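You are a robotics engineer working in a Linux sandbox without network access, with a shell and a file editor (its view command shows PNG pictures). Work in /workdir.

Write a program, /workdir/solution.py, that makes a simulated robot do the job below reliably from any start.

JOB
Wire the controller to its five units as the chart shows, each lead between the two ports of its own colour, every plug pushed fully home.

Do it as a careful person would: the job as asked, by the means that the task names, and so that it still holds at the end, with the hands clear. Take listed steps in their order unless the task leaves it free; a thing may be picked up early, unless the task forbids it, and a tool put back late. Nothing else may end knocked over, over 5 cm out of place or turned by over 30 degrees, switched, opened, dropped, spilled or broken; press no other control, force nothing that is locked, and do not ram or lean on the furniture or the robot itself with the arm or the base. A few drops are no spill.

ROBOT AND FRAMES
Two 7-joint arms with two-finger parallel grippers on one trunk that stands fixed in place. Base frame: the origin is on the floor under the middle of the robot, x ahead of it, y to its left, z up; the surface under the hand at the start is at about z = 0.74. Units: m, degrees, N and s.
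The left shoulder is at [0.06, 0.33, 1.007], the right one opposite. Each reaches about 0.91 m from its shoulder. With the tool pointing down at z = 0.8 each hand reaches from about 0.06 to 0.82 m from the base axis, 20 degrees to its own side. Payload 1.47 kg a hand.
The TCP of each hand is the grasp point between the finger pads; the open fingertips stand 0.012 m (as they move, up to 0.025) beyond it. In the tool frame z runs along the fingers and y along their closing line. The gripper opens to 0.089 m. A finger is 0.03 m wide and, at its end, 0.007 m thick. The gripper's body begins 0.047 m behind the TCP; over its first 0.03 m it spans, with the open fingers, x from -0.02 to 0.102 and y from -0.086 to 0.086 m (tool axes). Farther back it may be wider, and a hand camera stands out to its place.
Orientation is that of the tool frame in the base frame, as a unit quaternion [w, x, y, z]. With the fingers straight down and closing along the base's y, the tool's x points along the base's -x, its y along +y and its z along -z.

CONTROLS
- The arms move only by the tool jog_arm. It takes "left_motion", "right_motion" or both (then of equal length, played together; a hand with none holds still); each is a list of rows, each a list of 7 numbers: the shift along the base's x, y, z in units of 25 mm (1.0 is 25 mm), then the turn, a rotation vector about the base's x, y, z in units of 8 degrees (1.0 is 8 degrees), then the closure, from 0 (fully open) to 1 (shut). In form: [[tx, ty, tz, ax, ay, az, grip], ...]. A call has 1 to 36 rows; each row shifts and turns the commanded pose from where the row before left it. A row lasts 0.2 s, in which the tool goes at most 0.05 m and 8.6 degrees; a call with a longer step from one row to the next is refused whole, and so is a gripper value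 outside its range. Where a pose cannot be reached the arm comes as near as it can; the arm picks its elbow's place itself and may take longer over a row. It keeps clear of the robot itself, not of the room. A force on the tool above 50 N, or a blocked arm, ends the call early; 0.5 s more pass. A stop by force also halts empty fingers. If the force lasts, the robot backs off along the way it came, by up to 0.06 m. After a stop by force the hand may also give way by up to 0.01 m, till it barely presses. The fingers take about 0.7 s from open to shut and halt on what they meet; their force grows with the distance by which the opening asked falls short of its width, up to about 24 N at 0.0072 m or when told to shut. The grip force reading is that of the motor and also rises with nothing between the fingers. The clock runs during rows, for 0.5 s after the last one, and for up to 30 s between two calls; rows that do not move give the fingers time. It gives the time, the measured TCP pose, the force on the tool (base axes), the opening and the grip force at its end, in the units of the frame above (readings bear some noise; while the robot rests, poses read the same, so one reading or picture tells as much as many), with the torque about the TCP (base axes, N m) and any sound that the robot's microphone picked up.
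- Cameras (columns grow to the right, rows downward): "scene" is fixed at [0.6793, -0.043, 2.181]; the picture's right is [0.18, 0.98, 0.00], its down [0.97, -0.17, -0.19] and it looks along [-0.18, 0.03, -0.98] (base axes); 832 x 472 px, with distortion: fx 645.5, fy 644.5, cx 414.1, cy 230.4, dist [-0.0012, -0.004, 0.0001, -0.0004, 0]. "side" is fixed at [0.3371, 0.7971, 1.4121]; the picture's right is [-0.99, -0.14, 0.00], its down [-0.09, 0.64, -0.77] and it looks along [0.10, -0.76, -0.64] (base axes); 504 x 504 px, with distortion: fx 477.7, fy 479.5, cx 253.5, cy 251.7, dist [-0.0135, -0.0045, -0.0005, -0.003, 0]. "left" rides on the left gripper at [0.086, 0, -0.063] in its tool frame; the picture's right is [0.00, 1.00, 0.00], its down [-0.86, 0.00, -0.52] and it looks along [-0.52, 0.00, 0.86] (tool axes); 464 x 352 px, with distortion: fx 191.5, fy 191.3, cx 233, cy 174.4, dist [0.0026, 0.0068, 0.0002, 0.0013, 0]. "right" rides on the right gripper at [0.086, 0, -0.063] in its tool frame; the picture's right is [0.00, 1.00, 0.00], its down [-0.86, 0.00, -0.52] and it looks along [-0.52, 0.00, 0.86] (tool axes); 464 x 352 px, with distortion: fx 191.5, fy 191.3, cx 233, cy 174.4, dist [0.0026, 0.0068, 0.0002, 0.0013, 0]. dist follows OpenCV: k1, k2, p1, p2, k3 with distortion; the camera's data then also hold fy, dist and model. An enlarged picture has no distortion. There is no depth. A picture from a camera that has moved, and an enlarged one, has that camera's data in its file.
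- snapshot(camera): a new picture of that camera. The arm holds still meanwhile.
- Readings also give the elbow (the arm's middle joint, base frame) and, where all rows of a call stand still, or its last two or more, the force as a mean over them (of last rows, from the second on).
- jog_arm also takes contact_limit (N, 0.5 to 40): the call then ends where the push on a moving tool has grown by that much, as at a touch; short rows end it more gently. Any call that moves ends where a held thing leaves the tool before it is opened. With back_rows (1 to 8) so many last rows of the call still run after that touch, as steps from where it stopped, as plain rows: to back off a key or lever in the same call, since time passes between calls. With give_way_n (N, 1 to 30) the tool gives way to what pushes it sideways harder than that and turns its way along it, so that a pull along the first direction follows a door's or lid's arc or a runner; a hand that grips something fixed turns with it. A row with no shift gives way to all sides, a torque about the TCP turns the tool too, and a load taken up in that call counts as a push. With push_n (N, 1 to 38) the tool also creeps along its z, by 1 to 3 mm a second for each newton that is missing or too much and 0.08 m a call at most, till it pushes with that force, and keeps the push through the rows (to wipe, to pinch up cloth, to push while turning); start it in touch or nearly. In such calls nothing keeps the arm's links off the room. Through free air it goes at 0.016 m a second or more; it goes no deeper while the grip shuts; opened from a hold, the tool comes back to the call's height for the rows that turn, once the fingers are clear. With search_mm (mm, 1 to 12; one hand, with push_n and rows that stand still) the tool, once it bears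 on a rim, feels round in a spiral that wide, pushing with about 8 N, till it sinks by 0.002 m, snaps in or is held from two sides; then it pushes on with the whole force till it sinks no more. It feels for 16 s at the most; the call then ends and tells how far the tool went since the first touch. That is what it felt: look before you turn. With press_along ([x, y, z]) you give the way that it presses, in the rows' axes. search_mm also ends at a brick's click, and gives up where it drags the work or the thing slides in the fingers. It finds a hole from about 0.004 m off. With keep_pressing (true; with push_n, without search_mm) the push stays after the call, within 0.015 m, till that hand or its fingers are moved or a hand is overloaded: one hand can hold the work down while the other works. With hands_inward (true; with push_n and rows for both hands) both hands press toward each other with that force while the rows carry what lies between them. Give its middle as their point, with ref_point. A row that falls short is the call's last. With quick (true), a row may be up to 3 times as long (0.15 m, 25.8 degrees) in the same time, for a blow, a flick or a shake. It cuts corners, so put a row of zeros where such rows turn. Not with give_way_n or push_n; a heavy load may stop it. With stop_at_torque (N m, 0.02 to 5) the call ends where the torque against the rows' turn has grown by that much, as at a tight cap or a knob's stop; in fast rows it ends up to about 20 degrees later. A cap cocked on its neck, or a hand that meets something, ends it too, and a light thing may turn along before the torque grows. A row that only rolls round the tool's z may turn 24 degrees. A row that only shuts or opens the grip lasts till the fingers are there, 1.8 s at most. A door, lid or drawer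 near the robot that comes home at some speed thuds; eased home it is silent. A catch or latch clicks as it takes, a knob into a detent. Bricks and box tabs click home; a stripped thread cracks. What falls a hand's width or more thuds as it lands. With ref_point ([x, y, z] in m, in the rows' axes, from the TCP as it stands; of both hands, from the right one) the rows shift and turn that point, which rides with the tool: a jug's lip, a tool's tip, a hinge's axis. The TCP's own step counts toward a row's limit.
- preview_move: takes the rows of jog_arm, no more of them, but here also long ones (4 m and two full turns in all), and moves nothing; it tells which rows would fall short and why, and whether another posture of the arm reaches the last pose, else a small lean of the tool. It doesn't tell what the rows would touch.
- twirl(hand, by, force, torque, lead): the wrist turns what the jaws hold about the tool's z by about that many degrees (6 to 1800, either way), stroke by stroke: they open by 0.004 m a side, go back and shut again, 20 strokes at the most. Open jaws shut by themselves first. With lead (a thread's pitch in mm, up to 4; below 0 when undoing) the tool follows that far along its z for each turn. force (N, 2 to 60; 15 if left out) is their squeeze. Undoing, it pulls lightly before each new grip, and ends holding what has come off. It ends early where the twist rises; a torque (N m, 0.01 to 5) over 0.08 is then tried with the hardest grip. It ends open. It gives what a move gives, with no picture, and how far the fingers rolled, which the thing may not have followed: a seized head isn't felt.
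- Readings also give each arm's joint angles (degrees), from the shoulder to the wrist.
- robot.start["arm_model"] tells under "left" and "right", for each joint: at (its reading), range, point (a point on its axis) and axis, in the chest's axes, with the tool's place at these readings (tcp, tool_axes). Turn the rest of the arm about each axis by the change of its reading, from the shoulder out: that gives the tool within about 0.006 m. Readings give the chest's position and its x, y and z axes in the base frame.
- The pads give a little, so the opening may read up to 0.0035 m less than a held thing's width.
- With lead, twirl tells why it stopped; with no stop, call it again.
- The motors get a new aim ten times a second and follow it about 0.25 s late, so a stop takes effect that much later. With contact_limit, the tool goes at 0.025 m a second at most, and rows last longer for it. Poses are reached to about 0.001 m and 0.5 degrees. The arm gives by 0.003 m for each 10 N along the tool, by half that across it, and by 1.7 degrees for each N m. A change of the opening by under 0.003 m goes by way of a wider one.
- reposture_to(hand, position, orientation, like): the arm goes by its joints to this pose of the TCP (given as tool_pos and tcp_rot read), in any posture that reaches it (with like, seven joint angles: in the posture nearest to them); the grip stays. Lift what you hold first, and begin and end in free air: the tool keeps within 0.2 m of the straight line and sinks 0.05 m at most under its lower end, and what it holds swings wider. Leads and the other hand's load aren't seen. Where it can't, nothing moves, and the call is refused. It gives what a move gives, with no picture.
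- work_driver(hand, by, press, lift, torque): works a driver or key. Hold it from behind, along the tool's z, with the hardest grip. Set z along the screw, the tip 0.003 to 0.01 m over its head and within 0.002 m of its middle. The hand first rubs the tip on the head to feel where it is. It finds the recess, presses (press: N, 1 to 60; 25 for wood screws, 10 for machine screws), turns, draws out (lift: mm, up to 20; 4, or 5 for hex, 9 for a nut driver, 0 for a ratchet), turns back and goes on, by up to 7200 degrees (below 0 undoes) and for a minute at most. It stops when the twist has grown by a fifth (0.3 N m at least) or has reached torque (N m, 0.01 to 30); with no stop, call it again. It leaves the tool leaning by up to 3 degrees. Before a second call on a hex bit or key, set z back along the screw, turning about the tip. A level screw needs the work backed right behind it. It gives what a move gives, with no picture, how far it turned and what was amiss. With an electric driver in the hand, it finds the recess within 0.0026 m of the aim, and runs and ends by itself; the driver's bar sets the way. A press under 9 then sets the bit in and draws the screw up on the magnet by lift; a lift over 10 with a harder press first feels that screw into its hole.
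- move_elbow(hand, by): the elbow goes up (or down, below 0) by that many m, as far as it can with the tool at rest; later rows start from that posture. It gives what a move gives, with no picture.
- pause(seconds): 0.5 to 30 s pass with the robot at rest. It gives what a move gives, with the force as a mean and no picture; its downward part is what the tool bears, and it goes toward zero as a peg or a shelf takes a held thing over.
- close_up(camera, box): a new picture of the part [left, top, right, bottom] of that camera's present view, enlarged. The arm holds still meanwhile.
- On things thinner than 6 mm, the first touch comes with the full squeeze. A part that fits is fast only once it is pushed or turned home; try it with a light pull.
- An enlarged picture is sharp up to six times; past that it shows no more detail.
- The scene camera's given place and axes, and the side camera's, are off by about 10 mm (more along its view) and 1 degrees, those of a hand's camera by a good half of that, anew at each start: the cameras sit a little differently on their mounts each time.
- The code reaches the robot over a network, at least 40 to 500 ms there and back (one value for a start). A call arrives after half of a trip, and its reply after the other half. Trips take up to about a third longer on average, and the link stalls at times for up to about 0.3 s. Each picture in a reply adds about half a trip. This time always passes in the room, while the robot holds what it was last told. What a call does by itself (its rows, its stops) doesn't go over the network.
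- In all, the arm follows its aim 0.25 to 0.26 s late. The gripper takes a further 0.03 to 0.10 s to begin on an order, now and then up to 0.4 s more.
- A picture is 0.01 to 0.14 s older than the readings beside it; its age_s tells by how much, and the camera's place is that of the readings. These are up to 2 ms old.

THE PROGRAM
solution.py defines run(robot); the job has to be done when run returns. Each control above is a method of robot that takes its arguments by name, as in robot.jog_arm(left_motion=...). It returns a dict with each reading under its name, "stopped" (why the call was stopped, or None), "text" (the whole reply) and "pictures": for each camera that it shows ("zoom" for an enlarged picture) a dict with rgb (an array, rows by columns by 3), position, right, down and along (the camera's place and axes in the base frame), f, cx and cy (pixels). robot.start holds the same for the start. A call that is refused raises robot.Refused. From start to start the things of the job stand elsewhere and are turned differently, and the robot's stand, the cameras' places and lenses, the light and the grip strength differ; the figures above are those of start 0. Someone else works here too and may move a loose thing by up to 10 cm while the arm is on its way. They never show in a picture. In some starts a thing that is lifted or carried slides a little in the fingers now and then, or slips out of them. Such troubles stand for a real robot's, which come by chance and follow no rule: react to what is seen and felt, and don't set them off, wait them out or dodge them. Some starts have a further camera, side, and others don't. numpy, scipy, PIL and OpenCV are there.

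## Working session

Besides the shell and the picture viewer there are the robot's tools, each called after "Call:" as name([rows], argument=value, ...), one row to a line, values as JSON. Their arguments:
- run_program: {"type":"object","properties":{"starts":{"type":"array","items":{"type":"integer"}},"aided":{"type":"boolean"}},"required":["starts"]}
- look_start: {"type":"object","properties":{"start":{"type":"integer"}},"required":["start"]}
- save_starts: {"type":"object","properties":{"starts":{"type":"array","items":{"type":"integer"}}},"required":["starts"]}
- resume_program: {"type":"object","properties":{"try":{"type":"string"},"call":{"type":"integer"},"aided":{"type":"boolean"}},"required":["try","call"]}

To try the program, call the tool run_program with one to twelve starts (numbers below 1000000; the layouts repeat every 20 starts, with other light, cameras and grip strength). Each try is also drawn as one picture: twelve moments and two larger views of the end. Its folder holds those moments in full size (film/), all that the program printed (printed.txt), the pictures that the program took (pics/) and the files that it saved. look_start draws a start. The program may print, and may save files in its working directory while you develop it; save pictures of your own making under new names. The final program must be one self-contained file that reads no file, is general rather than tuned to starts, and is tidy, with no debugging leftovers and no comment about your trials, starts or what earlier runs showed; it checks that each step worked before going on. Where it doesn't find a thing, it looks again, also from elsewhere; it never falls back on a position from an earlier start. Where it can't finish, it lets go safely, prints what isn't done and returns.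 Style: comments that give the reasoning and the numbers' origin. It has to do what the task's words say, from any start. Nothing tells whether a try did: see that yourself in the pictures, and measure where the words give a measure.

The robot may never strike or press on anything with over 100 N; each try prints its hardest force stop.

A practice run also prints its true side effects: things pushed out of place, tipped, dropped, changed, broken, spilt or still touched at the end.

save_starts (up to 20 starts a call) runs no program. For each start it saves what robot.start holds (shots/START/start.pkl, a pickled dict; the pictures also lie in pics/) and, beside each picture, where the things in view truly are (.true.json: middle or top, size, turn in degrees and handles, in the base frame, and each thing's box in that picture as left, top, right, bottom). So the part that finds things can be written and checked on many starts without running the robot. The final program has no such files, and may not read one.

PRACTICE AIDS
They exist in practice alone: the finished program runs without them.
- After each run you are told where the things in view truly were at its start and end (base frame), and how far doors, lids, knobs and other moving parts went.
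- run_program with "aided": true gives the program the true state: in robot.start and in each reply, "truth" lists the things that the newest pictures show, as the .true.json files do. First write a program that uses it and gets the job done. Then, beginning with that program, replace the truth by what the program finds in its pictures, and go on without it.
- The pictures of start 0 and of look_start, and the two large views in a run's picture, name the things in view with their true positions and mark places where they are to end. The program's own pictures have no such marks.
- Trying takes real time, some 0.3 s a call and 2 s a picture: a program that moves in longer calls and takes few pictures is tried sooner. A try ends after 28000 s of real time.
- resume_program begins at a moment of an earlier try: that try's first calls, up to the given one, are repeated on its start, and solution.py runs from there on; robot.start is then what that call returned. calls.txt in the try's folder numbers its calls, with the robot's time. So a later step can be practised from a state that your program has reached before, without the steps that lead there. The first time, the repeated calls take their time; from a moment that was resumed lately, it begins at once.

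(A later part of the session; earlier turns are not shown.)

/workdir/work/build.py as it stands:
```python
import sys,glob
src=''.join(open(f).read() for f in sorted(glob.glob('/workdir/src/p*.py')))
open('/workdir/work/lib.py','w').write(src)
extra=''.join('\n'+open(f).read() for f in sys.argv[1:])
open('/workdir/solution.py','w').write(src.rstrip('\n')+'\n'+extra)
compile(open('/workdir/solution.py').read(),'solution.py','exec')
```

```bash
cd /workdir; cat src/p4_leads.py
```

```text
# ---------------------------------------------------------------------------- the leads

LEAD_Z = TABLE + 0.006           # between the middle of a lying cable and that of a plug
CABLE = 0.41                     # from boot to boot
CABLE_WIDTH = 0.004
# Least scores from match_plug, which gives about 1.7 in plain sight and less under a cable.
CLEAR_PLUG, FAINT_PLUG = 1.1, 0.8


def disc(radius):
    return cv2.getStructuringElement(cv2.MORPH_ELLIPSE, (2 * round(radius) + 1,) * 2)


class Colours:
    """How much each pixel of a view looks like each lead, a boot or the bench (0 to 1)."""

    def __init__(self, view, bench):
        """bench: the log RGB of the bare bench in this view, which stands for the light."""
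        self.view, self.bench = view, bench
        log = cv2.GaussianBlur(view.log, (0, 0), 0.7) - bench
        chroma = log[..., [0, 2]] - log[..., 1:2]
        brightness = log.mean(-1)
        millimetre = view.f * 0.001 / (view.position[2] - TABLE)
        tint = np.linalg.norm(chroma, axis=-1)
        # A boot is less than half as bright as the bench; a shadow keeps the bench's tint.
        self.score = {'boot': ramp(brightness, -0.55, -1.0) * ramp(tint, 0.6, 0.4),
                      'bench': ramp(brightness, -0.9, -0.6) * ramp(tint, 0.13, 0.07)}
        amounts = {}
        for colour, kind in KINDS.items():
            x, y = np.array(kind.chroma) / math.hypot(*kind.chroma)
            amounts[colour] = chroma @ np.float32([x, y])
            astray = abs(chroma @ np.float32([-y, x]))
            # A gleam or a blurred thin cable keeps about half of the full colour.
            self.score[colour] = ramp(amounts[colour] - astray, 0.17, 0.45)
            if colour == 'grey':
                self.score[colour] = ramp(amounts[colour] - 0.5 * astray, 0.03, 0.11)
        # Grey is only a faint blue. It must be neither a blue thing's fringe, nor black,
        # nor the floor, which is as wide as it likes while a plug is 17 mm at the most.
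        blue = cv2.dilate(ramp(amounts['blue'], 0.27, 0.38), disc(2))
        window = np.ones((round(15 * millimetre) * 2 + 1,) * 2, np.uint8)
        narrow = [cv2.morphologyEx(image, cv2.MORPH_TOPHAT, window)
                  for image in (amounts['grey'], brightness)]
        stands_out = np.maximum(ramp(narrow[0], 0.04, 0.10), ramp(narrow[1], 0.2, 0.4))
        self.score['grey'] *= (1 - blue) * ramp(brightness, -0.8, -0.5) * stands_out

    def at(self, colour, points, unseen=0.0):
        """The score at points; unseen stands in for those outside the picture."""
        return np.nan_to_num(self.view.sample(self.score[colour], points), nan=unseen)

    def enlarged(self, view):
        """The colours of a close-up from the same place, which has an exposure of its own."""
        pixels = view.lattice()
        before = self.view.sample(self.view.log, view.meet(pixels, TABLE))
        return Colours(view, self.bench + np.nanmedian(sample(view.log, pixels) - before, 0))


def read_colours(view, rig):
    """Takes the light from the bench itself, of which the leads hide only a small part."""
    pixels = view.lattice()
    points = view.meet(pixels, TABLE)
    bare = (abs(rig.depth(points) - 0.17) < 0.15) & (abs(rig.left(points)) < 0.6)
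    values = sample(view.log, pixels[bare] if bare.sum() > 50 else pixels)
    return Colours(view, np.median(values, 0))


@dataclass(eq=False)
class Plug:
    centre: np.ndarray           # of its body
    heading: float
    port: Port = None            # the port that it sits in

    @property
    def axes(self):
        return np.array([ahead(self.heading), leftward(self.heading), UP]).T

    def along(self, distance):
        """Points on its axis, so far toward the tip."""
        return self.centre + np.asarray(distance, float)[..., None] * ahead(self.heading)


def seated(port):
    """The plug that would sit home in a port, on a rim that stands 0.7 mm off the face."""
    return Plug(port.centre - (BODY / 2 + 0.0007) * ahead(port.heading), port.heading, port)


def level_grid(centre, xs, ys):
    return centre + np.stack(np.broadcast_arrays(xs[:, None], ys[None, :], 0.0), -1)


def match_plug(colours, colour, near, reach):
    """The best fitting plug within reach of a point, as (score, plug).

    Seen from any side, a body's outline is even about its middle. So the picture is laid
    onto the level of that middle and compared, at every heading, with a body that has a
    boot behind it and bench around it. A cell is 1 mm, and that pattern fits within 36."""
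    kind = KINDS[colour]
    size = round(reach * 1000) + 36
    steps = np.arange(-size, size + 1) / 1000
    grid = level_grid(at_height(near, TABLE + kind.height / 2), steps, steps)
    images = [np.float32(colours.at(name, grid)) for name in (colour, 'boot', 'bench')]
    # The metal tip cannot be told from a grey body, so there it counts as a part of it.
    front = BODY / 2 + (kind.tip if colour == 'grey' else 0)
    offsets = level_grid(0, *[np.arange(-36, 37) / 1000] * 2)
    headings, fits = np.arange(0, 360, 5), []
    for heading in headings:
        a, b = offsets @ ahead(heading), abs(offsets @ leftward(heading))
        outside = np.maximum(np.maximum(a - front, -BODY / 2 - a), b - kind.width / 2)
        body = ramp(outside, 0.001, -0.003)
        rim = ramp(abs(outside - 0.005), 0.004, 0.001)
        boot = ramp(np.hypot(a + BODY / 2 + 0.004, b), 0.005, 0.002)
        body, rim, boot = (shape / shape.sum() for shape in (body, rim, boot))
        fits.append(sum(cv2.matchTemplate(image, np.float32(shape), cv2.TM_CCORR)
                        for image, shape in zip(images, (body - rim, 0.5 * boot, 0.4 * rim))))
    fits = np.array(fits)
    k, i, j = np.unravel_index(fits.argmax(), fits.shape)
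    # The mean of all fits that are nearly as good is finer than the grid.
    turns, xs, ys = np.meshgrid(wrap(headings - headings[k]), steps[36:-36], steps[36:-36],
                                indexing='ij')
    weight = np.maximum(fits - fits.max() + 0.06, 0) * (abs(turns) < 30)
    weight *= np.hypot(xs - steps[36 + i], ys - steps[36 + j]) < 0.008
    turn, x, y = (np.average(values, weights=weight) for values in (turns, xs, ys))
    return float(fits.max()), Plug(grid[size, size] + [x, y, 0], wrap(headings[k] + turn))


def find_plugs(colours, colour, rig):
    """All that looks like a loose plug of one colour in a view, as (score, plug)."""
    grid = rig.point(np.arange(-0.66, 0.66, 0.002)[:, None], np.arange(-0.2, 0.35, 0.002), LEAD_Z)
    paint = colours.at(colour, grid)
    beside_rig = abs(rig.left(grid)) > max(abs(rig.left(port.centre)) for port in rig.ports) + 0.05
    paint *= (rig.depth(grid) > 0.003) | beside_rig
    # Only a body fills most of a 14 mm disc; a cable fills half of it at the most.
    filled = cv2.filter2D(paint, -1, disc(3) / disc(3).sum())
    spots = [grid[patch] for patch in patches(filled > 0.68)]
    # A body covers some 140 cells, so a much larger patch is something else.
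    spots = sorted((spot for spot in spots if len(spot) < 500), key=len)[-5:]
    return [match_plug(colours, colour, spot.mean(0), 0.016) for spot in spots]


class Lead:
    """Two plugs and a cable, as one line of points from tip to tip with a radius each."""

    def __init__(self, colour, plugs, cable):
        self.colour, self.plugs = colour, plugs
        kind = KINDS[colour]
        stations = np.arange(-BODY / 2 - BOOT, BODY / 2 + kind.tip, 0.002)
        radii = np.where(abs(stations) <= BODY / 2, kind.width / 2, 0.004)
        cable = resample(cable)
        self.line = np.vstack([plugs[0].along(stations)[::-1], cable, plugs[1].along(stations)])
        self.radius = np.r_[radii[::-1], np.full(len(cable), CABLE_WIDTH / 2), radii]
        self.is_cable = self.radius == CABLE_WIDTH / 2
        self.covers = []         # (colour, point) wherever another lead lies on this one

    @property
    def wired(self):
        return all(plug.port for plug in self.plugs)

    def clearance(self, points):
        """Level distance of each point from this lead's surface, and the nearest station."""
        distance, station = cKDTree(self.line[:, :2]).query(points[..., :2])
        return distance - self.radius[station], station

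    def tangents(self):
        """Level unit vectors along the line."""
        tangents = np.gradient(ndimage.gaussian_filter1d(self.line[:, :2], 2, axis=0), axis=0)
        return tangents / np.linalg.norm(tangents, axis=1, keepdims=True)

    def on_left(self, points):
        """Which points lie to the left of the line, seen from the first plug toward the second."""
        nearest = self.clearance(points)[1]
        way, offset = self.tangents()[nearest], points - self.line[nearest]
        return way[..., 0] * offset[..., 1] > way[..., 1] * offset[..., 0]


def trace_lead(colours, colour, plugs):
    """The smooth line of a cable's length from one plug's boot to the other's that keeps
    best to its colour. The best few hundred lines are grown together, step by step."""
    first, second = plugs
    step = 0.008
    turns = np.radians([0, 3, -3, 7, -7, 12, -12, 19, -19, 28, -28])   # down to a 16 mm radius
    start, goal = (plug.along(-BODY / 2 - BOOT) for plug in (first, second))
    view = colours.view
    score = cv2.GaussianBlur(colours.score[colour], (0, 0), 1.0)
    points, angles = start[None], np.radians([first.heading + 180])
    costs, history, best = np.zeros(1), [], (np.inf, None, None)
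    for count in range(1, round(1.12 * CABLE / step)):
        parents = np.repeat(np.arange(len(points)), len(turns))
        turn = np.tile(turns, len(points))
        angles = angles[parents] + turn
        strides = step * np.stack([np.cos(angles), np.sin(angles), 0 * angles], -1)
        points = points[parents] + strides
        # From a port the cable comes down to the bench within about 0.13 m.
        points[:, 2] = LEAD_Z + max(
            (plug.centre[2] - LEAD_Z) * (1 + math.cos(math.pi * min(max(run, 0) / 0.13, 1))) / 2
            for plug, run in ((first, count * step), (second, CABLE - count * step)))
        seen = np.nan_to_num(view.sample(score, np.array([points, points - strides / 2])), nan=0.4)
        # A step off the colour costs 1, the sharpest bend 0.3. A line falls behind once it has
        # too little cable left to get to the goal, and of lines that have merged one is kept.
        costs = costs[parents] + 1 - seen.mean(0) + 1.2 * turn ** 2
        gaps = np.linalg.norm((points - goal)[:, :2], axis=1)
        ranks = costs + 300 * np.maximum(gaps - (1.1 * CABLE - count * step), 0)
        order = np.argsort(ranks)
        cells = np.round(np.c_[points[order, :2] / 0.003, angles[order] / 0.15])
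        keep = order[np.sort(np.unique(cells, axis=0, return_index=True)[1])[:400]]
        points, angles, costs = points[keep], angles[keep], costs[keep]
        history.append((points, parents[keep]))
        # A line may end here if it meets the other boot, in line with it and at full length.
        totals = (costs + 400 * gaps[keep] + 40 * abs(count * step - CABLE)
                  + 3 * (1 - np.cos(angles - math.radians(second.heading))))
        if totals.min() < best[0]:
            best = totals.min(), count, totals.argmin()
    line, index = [], best[2]
    for points, parents in history[best[1] - 1::-1]:
        line.append(points[index])
        index = parents[index]
    return Lead(colour, plugs, np.array([start, *line[:0:-1], goal]))


def contacts(first, second):
    """The stretches where two leads cross or touch, as pairs of arrays of stations."""
    gap, nearest = second.clearance(first.line)
    found = [np.flatnonzero(patch) for patch in patches(gap - first.radius < 0.003)]
    return [(own, np.arange(nearest[own].min(), nearest[own].max() + 1)) for own in found]


def hidden_places(colours, lead, stations, other):
    """Where a lead vanishes round about these stations, as (share that still shows, point)."""
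    stations = np.arange(max(stations[0] - 5, 0), min(stations[-1] + 6, len(lead.line)))
    line = lead.line[stations]
    normals = lead.tangents()[stations] @ np.array([[0, 1, 0], [-1, 0, 0]])
    across = line[:, None] + np.arange(-0.007, 0.007, 0.00025)[:, None] * normals[:, None]
    shown = colours.at(lead.colour, across, unseen=1).sum(1) * 0.00025 / CABLE_WIDTH
    # A plug's boot and tip have no colour to go by. It is taken to lie beneath whatever runs
    # across it, unless that vanishes outright. The boot's end is known to some millimetres.
    plug = ~ndimage.binary_erosion(lead.is_cable, iterations=3)[stations]
    shown[plug] = np.where(other.clearance(line[plug])[0] < 0, 0.3, 1)
    return [(shown[patch].min(), line[patch].mean(0)) for patch in patches(shown < 0.4)]


def is_new(point, found):
    """Crossings lie three cable widths apart at least; a nearer one is the same seen twice."""
    return all(np.linalg.norm(point - known) > 3 * CABLE_WIDTH for _, known in found)


def crossings(colours, leads, stretches):
    """The crossings in one stretch of contact, as (the lower lead's index, point).

    A cable that passes beneath another one vanishes, while the upper one keeps at least half
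    of its width. Two that are twisted round each other vanish in turn."""
    places = [(shown, k, point) for k in (0, 1)
              for shown, point in hidden_places(colours, leads[k], stretches[k], leads[1 - k])]
    found = []
    for _, k, point in sorted(places, key=lambda place: place[0]):
        if is_new(point, found):
            found.append((k, point))
    # A lead that leaves on the side it came from has not crossed once: that was a shadow.
    before, after = leads[1].on_left(leads[0].line[stretches[0][[0, -1]]])
    return [] if len(found) == 1 and before == after else found


def binding(leads, found):
    """The crossings of two leads that decide which of them can be lifted off the other.

    Two neighbouring ones with the same lead on top slide apart, so they make no hook."""
    while len({k for k, _ in found}) == 2:
        stations = [[lead.clearance(point)[1] for lead in leads] for _, point in found]
        ranks = np.argsort(np.argsort(stations, axis=0), axis=0)
        twins = [(a, b) for a, b in itertools.combinations(range(len(found)), 2)
                 if found[a][0] == found[b][0] and np.all(abs(ranks[a] - ranks[b]) == 1)]
        if not twins:
            break
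        found = [crossing for n, crossing in enumerate(found) if n not in twins[0]]
    return found


# ---------------------------------------------------------------------------- a plug up close

CORNER = 0.003                   # radius of a body's long edges
BOOT_RADII = 0.0044, 0.0029      # at the body and at the cable
FITTING_PLUG = 0.28              # fit_plug scores 0.4 or more on a plug, 0.1 on an empty port


def outline(colour):
    """The edges that show from above and behind, as short strokes in the plug's own axes
    (ahead, left, up), and which of the strokes border on the black boot."""
    def arc(along, radius, start, end, left=0.0, up=0.0):
        angles = np.radians(np.linspace(start, end, 6))
        return [along, left, up] + radius * np.c_[0 * angles, np.cos(angles), np.sin(angles)]

    kind, end = KINDS[colour], BODY / 2 - 0.0003
    left, up = kind.width / 2 - CORNER, kind.height / 2 - CORNER
    # The left halves of the boot, the cable's root, the body's back and the body's front.
    lines = [[arc(-BODY / 2, BOOT_RADII[0], 90, 0), arc(-BODY / 2 - BOOT, BOOT_RADII[1], 0, -35)],
             [arc(-BODY / 2 - BOOT, CABLE_WIDTH / 2, 0, 90)],
             [[-end, 0, up + CORNER], arc(-end, CORNER, 90, 0, left, up),
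              arc(-end, CORNER, 0, -70, left, -up)],
             [[end, 0, up + CORNER], arc(end, CORNER, 90, 0, left, up),
              [-end / 2, left + CORNER, up]]]
    if colour == 'grey':
        # Its flat tip, 12 mm wide, would otherwise be taken for the end of the body.
        lines.append([[BODY / 2 + kind.tip, 0, 0.0008], [BODY / 2 + kind.tip, 0.006, 0.0008]])
    strokes, black = [], []
    for k, line in enumerate(lines):
        line = resample(np.vstack(line), 0.0012)
        half = np.stack([line[:-1], line[1:]], 1)
        strokes += [half, half[:, ::-1] * [1, -1, 1]]
        black += [k < 2] * 2 * len(half)
    return np.concatenate(strokes), np.array(black)


def fit_plug(view, colour, centre, axes, spread):
    """The pose whose outline lies best on a picture's edges, as (score, centre, axes).

    spread: by how much it may differ from the given pose, in three shifts and three turns
    along the plug's own axes. Each round scatters poses round the best ones so far and
    judges them in a sharper picture."""
    strokes, black = outline(colour)
    millimetre = view.f * 0.001 / np.linalg.norm(centre - view.position)
    image = np.exp(view.log - np.nanmean(view.sample(view.log, centre + strokes[:, 0] @ axes.T)))
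    random = np.random.default_rng(0)
    mean, scatter = np.zeros(6), np.eye(6)
    for count in range(14):
        reach = millimetre * max(min(400 * max(spread[:3]), 2.5) * 0.75 ** count, 0.25)
        blurred = cv2.GaussianBlur(image, (0, 0), max(0.6 * reach, 1.0))
        tries = random.multivariate_normal(mean, scatter, 480)
        shifts, turns = np.hsplit(tries * spread, 2)
        rotations = Rotation.from_rotvec(turns, degrees=True).as_matrix()
        turned = np.einsum('nij,skj->nski', rotations, strokes)
        ends = view.project(centre + (turned + shifts[:, None, None]) @ axes.T)
        across = (ends[:, :, 1] - ends[:, :, 0])[..., ::-1] * [1, -1]
        across *= reach / np.linalg.norm(across, axis=-1, keepdims=True)
        inner, outer = (cv2.remap(blurred, np.float32(ends.mean(2) + side * across), None,
                                  cv2.INTER_LINEAR, borderMode=cv2.BORDER_REPLICATE)
                        for side in (1, -1))
        contrast = np.where(black, (outer - inner).sum(-1) / math.sqrt(3),
                            np.linalg.norm(outer - inner, axis=-1))
        # No single strong edge may outvote the others, and the given pose wins a tie.
        scores = (contrast / (abs(contrast) + 0.6)).mean(1) - 0.002 * (tries ** 2).sum(1)
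        best = tries[np.argsort(-scores)[:40]]
        mean, scatter = best.mean(0), 0.9 * np.cov(best.T) + 0.3 * scatter
    shift, turn = np.split(mean * spread, 2)
    rotation = Rotation.from_rotvec(turn, degrees=True).as_matrix()
    return scores.max(), centre + axes @ shift, axes @ rotation
```

```bash
cd /workdir; cat src/p5_plan.py; python3 work/build.py; wc solution.py; grep -n "truth\|open(\|pickle\|dev" solution.py
```

```text
# ---------------------------------------------------------------------------- planning
#
# A lead is moved one plug at a time, like a walking person's feet. Leads that are hooked into
# each other would pull their plugs out, so hooks are undone first. Two rules then keep new
# ones from forming: only a lead with nothing on top of it is moved, and a lead is wired only
# once no loose lead lies where its loop will come down. Costs count plugs carried, roughly.

SPAN_MOST = 0.30                 # farther apart, one plug drags the other along
SPAN_LEAST = 0.07                # nearer, the cable's bend throws a loose plug over
SPAN_REST = 0.104                # a lead left to itself lies as a U this wide
STRIDE_LEAST = 0.025             # a shorter move changes nothing
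WORK_SIDE = 0.52                 # plugs are laid down this far from the middle at the most,
WORK_DEPTH = 0.27                # and this far in front: the bench ends at 0.65 and 0.335


def sketch(colour, plugs):
    """How a lead would lie between two plugs: a cubic curve of the cable's length."""
    t = np.linspace(0, 1, 40)[:, None]
    start, end = (plug.along(-BODY / 2 - BOOT) for plug in plugs)
    for handle in np.arange(0.05, 0.3, 0.01):
        first, second = (plug.along(-BODY / 2 - BOOT - handle) for plug in plugs)
        between = (1 - t) * first + t * second
        cable = (1 - t) ** 3 * start + 3 * t * (1 - t) * between + t ** 3 * end
        if np.linalg.norm(np.diff(cable, axis=0), axis=1).sum() > CABLE:
            break
    return Lead(colour, plugs, cable)


def crowding(spots, heading, colour, others):
    """A cost for laying a plug down at each spot; infinite where it has no room.

    Its body must lie on bare bench. The fingers need 23 mm beside its axis, and can
    reach over a lying cable but neither over a plug nor over a cable in the air."""
    # Two stations on the cable, then eight from the boot to the tip.
    stations = np.r_[-0.07, -0.05, np.linspace(-0.028, BODY / 2 + KINDS[colour].tip, 8)]
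    points = spots[:, None] + stations[:, None] * ahead(heading)
    cost = np.zeros(len(spots))
    for other in others:
        gap, nearest = other.clearance(points)
        tall = ~other.is_cable[nearest] | (other.line[nearest, 2] > LEAD_Z + 0.006)
        spare = gap - np.where(tall, 0.020, 0.011)
        cost += np.where(spare[:, 2:].min(1) < 0, np.inf, ramp(spare[:, 2:].min(1), 0.018, 0))
        # The stiff cable would tip the plug if it had to climb right behind it.
        cost += (ramp(gap[:, :2], 0.012, 0.004) * np.where(tall[:, :2], 0.8, 0.2)).max(1)
    return cost


def strain(span):
    """A cost for having the two plugs of a lead so far apart."""
    cost = (0.3 * (ramp(span, SPAN_MOST - 0.04, SPAN_MOST) + ramp(span, SPAN_REST, SPAN_LEAST))
            + np.where(span > SPAN_MOST, 3 + 30 * (span - SPAN_MOST), 0))
    return np.where((span > CABLE) | (span < 0.04), np.inf, cost)


def gap_between(first, second):
    """The least level distance between two leads; below 0 where they cross."""
    return (second.clearance(first.line)[0] - first.radius).min()


def arrived(plug, goal):
    """A plug that is laid down springs back a little, so on the bench near is enough."""
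    if goal.port or plug.port:
        return plug.port is goal.port
    return np.linalg.norm((plug.centre - goal.centre)[:2]) < 0.022


def reached(lead, goals):
    return all(any(arrived(plug, goal) for plug in lead.plugs) for goal in goals)


def above(leads, colour):
    """The colours that lie on a lead, or on those that do; its own too if it is hooked."""
    found, new = set(), {colour}
    while new:
        new = {upper for lower in new for upper, _ in leads[lower].covers} - found
        found |= new
    return found


def loose_ends(leads):
    """Each end that lies on a lead which in turn lies on it, as far back as the end is free:
    (lead, plug, the point where it comes out from beneath, the leads that it then crosses)."""
    for colour, lead in leads.items():
        hooked = above(leads, colour)
        if colour not in hooked:
            continue
        pinned = [lead.clearance(point)[1] for _, point in lead.covers]
        for plug, root, way in zip(lead.plugs, (min(pinned), max(pinned)), (-1, 1)):
            crossed = [other for other in leads.values() for upper, point in other.covers
                       if upper == colour and way * (lead.clearance(point)[1] - root) > 0]
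            # An end that comes round a whole loop cannot be swung like a straight one.
            length = abs(root - (way > 0) * len(lead.line)) * 0.002
            straight = length < 0.1 + np.linalg.norm(plug.centre - lead.line[root]) * 1.2
            if straight and not plug.port and any(other.colour in hooked for other in crossed):
                yield lead, plug, lead.line[root], crossed


def plan_unhooking(rig, hands, leads, reluctance):
    """The easiest move that takes a crossing out of a hook, as (hand, colour, plug, to).

    The free end is swung back, about the point where it is pinned, over the leads that it lies
    on. The side of a lead that it must come down on follows from how often it crosses it now."""
    options = [(np.inf, None)]
    for lead, plug, pivot, crossed in loose_ends(leads):
        others = [other for other in leads.values() if other is not lead]
        hooked, twin = above(leads, lead.colour), lead.plugs[plug is lead.plugs[0]]
        changes = np.arange(-0.05, 0.051, 0.01)
        radii = np.maximum(np.linalg.norm((plug.centre - pivot)[:2]) + changes, 0.08)
        backs = np.linspace(0, radii - 0.06, 30).T   # near the pivot the leads touch anyway
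        for heading in rig.heading + np.arange(-60, 61, 3):
            spots = at_height(pivot, LEAD_Z) + radii[:, None] * ahead(heading)
            strands = spots[:, None] - backs[..., None] * ahead(heading)
            span = np.linalg.norm((spots - twin.centre)[:, :2], axis=1)
            cost = (crowding(spots, heading, lead.colour, others) + strain(span) + 10 * abs(changes)
                    + abs(heading - rig.heading) / 60)
            # No place will do from where the end would still cross a lead of the hook.
            for other in others:
                changed = other.on_left(spots) != other.on_left(plug.centre)
                still = (changed != crossed.count(other) % 2) & (other in crossed)
                still |= other.clearance(strands)[0].min(1) < 0
                cost[still] += np.inf if other.colour in hooked else 1
            cost[(rig.depth(spots) < 0.06) | (rig.depth(spots) > WORK_DEPTH)
                 | (np.linalg.norm(spots - plug.centre, axis=1) < STRIDE_LEAST)] = np.inf
            spot = spots[cost.argmin()]
            for hand in hands:
                target = Plug(spot, hand.nearest_heading(spot, heading))
                if hand.reaches(plug.centre) and hand.reaches(spot):
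                    total = (cost.min() + reluctance(hand, plug) + max(-hand.sign * spot[1], 0)
                             + abs(target.heading - heading) / 10)
                    options.append((total, (hand, lead.colour, plug, target)))
    return min(options, key=lambda option: option[0])[1]


class Ordering:
    """Finds the order in which to wire the leads, and which to lay aside first, and where.

    A step is (colour, the goals of its two plugs)."""

    def __init__(self, rig, leads, impatience):
        """impatience is added to the cost of laying a lead aside."""
        self.rig, self.leads, self.impatience = rig, leads, impatience
        self.final = {colour: sketch(colour, [seated(port) for port in rig.pair(colour)])
                      for colour in leads}
        # Red has the largest plugs, so where it fits any lead does.
        half = SPAN_REST / 2
        self.asides = [sketch('red', [Plug(rig.point(left + side, depth, LEAD_Z), rig.heading)
                                      for side in (half, -half)])
                       for left in np.arange(half - WORK_SIDE, WORK_SIDE - half, 0.03)
                       for depth in (0.10, 0.19, WORK_DEPTH)]
        spots = np.array([plug.centre for lead in self.asides for plug in lead.plugs])
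        # Far in front a loop hangs over the bench's edge and tips its plugs.
        self.overhang = 2 * ramp(rig.depth(spots[::2]), 0.14, WORK_DEPTH)
        self.crowded = functools.cache(
            lambda lead: crowding(spots, rig.heading, 'red', [lead]).reshape(-1, 2).sum(1))
        self.overlap = functools.cache(lambda first, second: gap_between(first, second) < 0.012)
        self.middle = functools.cache(
            lambda lead: np.mean([rig.left(plug.centre) for plug in lead.plugs]))

    def walk(self, start, end):
        """Each plug is carried once, and more often if the way is longer than a stride."""
        return 1 + max(1, abs(self.middle(start) - self.middle(end)) / 0.1)

    def options(self, colour, lying):
        """Where a lead could go next, as (cost, how it would lie)."""
        lead, final = lying[colour], self.final[colour]
        others = [lying[other] for other in lying if other != colour]
        loose = [other for other in lying if other != colour and not lying[other].wired]

        def effort(target):
            low, high = sorted((self.middle(lead), self.middle(target)))
            passed = sum(low < self.middle(lying[other]) < high for other in loose)
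            return self.walk(lead, target) + passed

        # Rules are broken, at a high cost, only where nothing else helps.
        yield effort(final) + 12 * sum(self.overlap(final, lying[other]) for other in loose), final
        if any(plug.port for plug in lead.plugs):
            return
        costs = sum(map(self.crowded, others)) + self.overhang + self.impatience
        places = [(cost + effort(aside), aside) for cost, aside in zip(costs, self.asides)
                  if np.isfinite(cost)]
        # A dearer place is worth a thought only if it gets in the way of other things.
        tried = []
        for cost, aside in sorted(places, key=lambda place: place[0] + self.walk(place[1], final)):
            on = {lying[other] for other in loose if self.overlap(aside, lying[other])}
            hinders = on | {other for other in loose if self.overlap(aside, self.final[other])}
            if not any(known <= hinders for known in tried) and not reached(lead, aside.plugs):
                tried.append(hinders)
                yield cost + len(on), aside

    def search(self, haste):
        """A best-first search, which takes the sooner what looks good the greater the haste."""
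        # A hook is undone when its turn comes, so here it holds up neither of its leads.
        covered = frozenset((colour, upper) for colour, lead in self.leads.items()
                            for upper, _ in lead.covers if colour not in above(self.leads, upper))
        ticket, visited = itertools.count(), set()
        queue = [(0, next(ticket), 0, self.leads, covered, [])]
        while len(visited) < 1000:   # some seconds of thought
            _, _, spent, lying, covered, steps = heapq.heappop(queue)
            todo = [colour for colour in lying if not lying[colour].wired]
            if not todo:
                return steps
            if (*lying.values(), covered) in visited:
                continue
            visited.add((*lying.values(), covered))
            for colour in todo:
                pinned = 15 * sum(lower == colour for lower, _ in covered)
                for cost, target in self.options(colour, lying):
                    after, total = {**lying, colour: target}, spent + cost + pinned
                    pairs = {pair for pair in covered if colour not in pair}
                    if not target.wired:
                        pairs |= {(other, colour) for other in todo
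                                  if other != colour and self.overlap(target, lying[other])}
                    to_come = sum(self.walk(after[other], self.final[other])
                                  for other in todo if not after[other].wired)
                    heapq.heappush(queue, (total + haste * to_come, next(ticket), total, after,
                                           frozenset(pairs), steps + [(colour, target.plugs)]))
        return None

    def steps(self):
        """The best order that can be found in a short time."""
        haste = 1.2
        while (steps := self.search(haste)) is None:
            haste *= 1.6
        return steps


def left_first(lead, rig):
    """The plugs in the order that leaves the cable without a curl once both point ahead."""
    angles = np.unwrap(np.arctan2(*lead.tangents().T[::-1]))
    first, second = (wrap(plug.heading - rig.heading) for plug in lead.plugs)
    turn = math.degrees(angles[-8] - angles[7]) - (second - first)
    return lead.plugs if turn > 0 else lead.plugs[::-1]


def outdated(task, planned, leads):
    """Whether a lead has got to its goals, or another one no longer lies as it did."""
    colour, goals = task
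    if planned.keys() != leads.keys():
        return True
    shifts = [min(np.linalg.norm(plug.centre - old.centre) for old in planned[other].plugs)
              for other in leads if other != colour for plug in leads[other].plugs]
    return max(shifts, default=0) > 0.04 or reached(leads[colour], goals)


def plan_step(rig, hands, leads, colour, goals, reluctance):
    """The first of the fewest moves that bring both plugs to their goals, as (hand, colour,
    plug, to), or None if there is no way.

    reluctance(hand, plug) is an added cost for taking that plug with that hand now."""
    plugs = left_first(leads[colour], rig)
    if any(plug.port and plug.port is not goal.port for plug, goal in zip(plugs, goals)):
        plugs = plugs[::-1]
    others = [lead for lead in leads.values() if lead.colour != colour]
    # The places: where the plugs are, their goals, and stepping stones in two bands of the bench.
    places, costs = [*plugs, *goals], [np.inf, np.inf, 0.0, 0.0]
    for left in np.arange(-WORK_SIDE, WORK_SIDE + 0.001, 0.0125):
        for depths in (np.arange(0.08, 0.175, 0.01), np.arange(0.18, WORK_DEPTH + 0.001, 0.01)):
            spots = rig.point(left, depths, LEAD_Z)
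            cost = crowding(spots, rig.heading, colour, others) + 4 * abs(depths - 0.13)
            if np.isfinite(cost.min()):
                places.append(Plug(spots[cost.argmin()], rig.heading))
                costs.append(cost.min())
    centres = np.array([place.centre for place in places])
    apart = np.linalg.norm(centres[:, None, :2] - centres[:, :2], axis=-1)
    lefts, in_port = rig.left(centres), np.array([bool(place.port) for place in places])
    # stance[a, b]: the cost of having the left plug at a and the right one at b.
    stance = strain(apart) + np.where(lefts[:, None] - lefts < SPAN_LEAST, 8, 0)
    # carry[h, a, b]: the cost of hand h taking a plug from a to b.
    carry = np.full((len(hands), *apart.shape), np.inf)
    for cost, hand in zip(carry, hands):
        able = np.array([hand.reaches(centre) for centre in centres])
        across = np.maximum(-hand.sign * centres[:, 1], 0)
        effort = 1 + np.array(costs) + apart + across + across[:, None]
        cost[np.ix_(able, able)] = effort[np.ix_(able, able)]
        cost[in_port] = np.inf
        cost[:, 4:][apart[:, 4:] < STRIDE_LEAST] = np.inf
        for k, plug in enumerate(plugs):
            # A poor grip matters more at a port; it may pay to lay the plug down anew first.
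            cost[k] += reluctance(hand, plug) * (1 + in_port)
    # allowed[k][a, b]: the same with the better hand for plug k, which shuns its twin's goal.
    allowed = [np.where(np.arange(len(places)) == 3 - k, np.inf, carry.min(0)) for k in (0, 1)]
    # remaining[a, b]: the least cost from a stance to the goals, worked out backward from them.
    remaining = np.full(apart.shape, np.inf)
    remaining[np.ix_(*[[2 + k] + [k] * int(arrived(plugs[k], goals[k])) for k in (0, 1)])] = 0
    for _ in range(10):
        then = remaining + stance
        remaining = np.minimum(remaining, np.minimum((allowed[0][:, :, None] + then[None]).min(1),
                                                     (allowed[1][None] + then[:, None]).min(2)))
    then = remaining + stance
    first = np.array([allowed[0][0] + then[:, 1], allowed[1][1] + then[0]])
    if not np.isfinite(first.min()):
        return None
    k, to = np.unravel_index(first.argmin(), first.shape)
    hand, target = hands[carry[:, k, to].argmin()], places[to]
    if not target.port:
        # Stretched, the cable turns its plugs outward; laid down so, a plug stays put.
        outward = (1 - 2 * k) * 25 * ramp(apart[to, 1 - k], 0.15, SPAN_MOST)
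        target = Plug(target.centre, hand.nearest_heading(target.centre, rig.heading + outward))
    return hand, colour, plugs[k], target


 1640 10597 84264 solution.py
```

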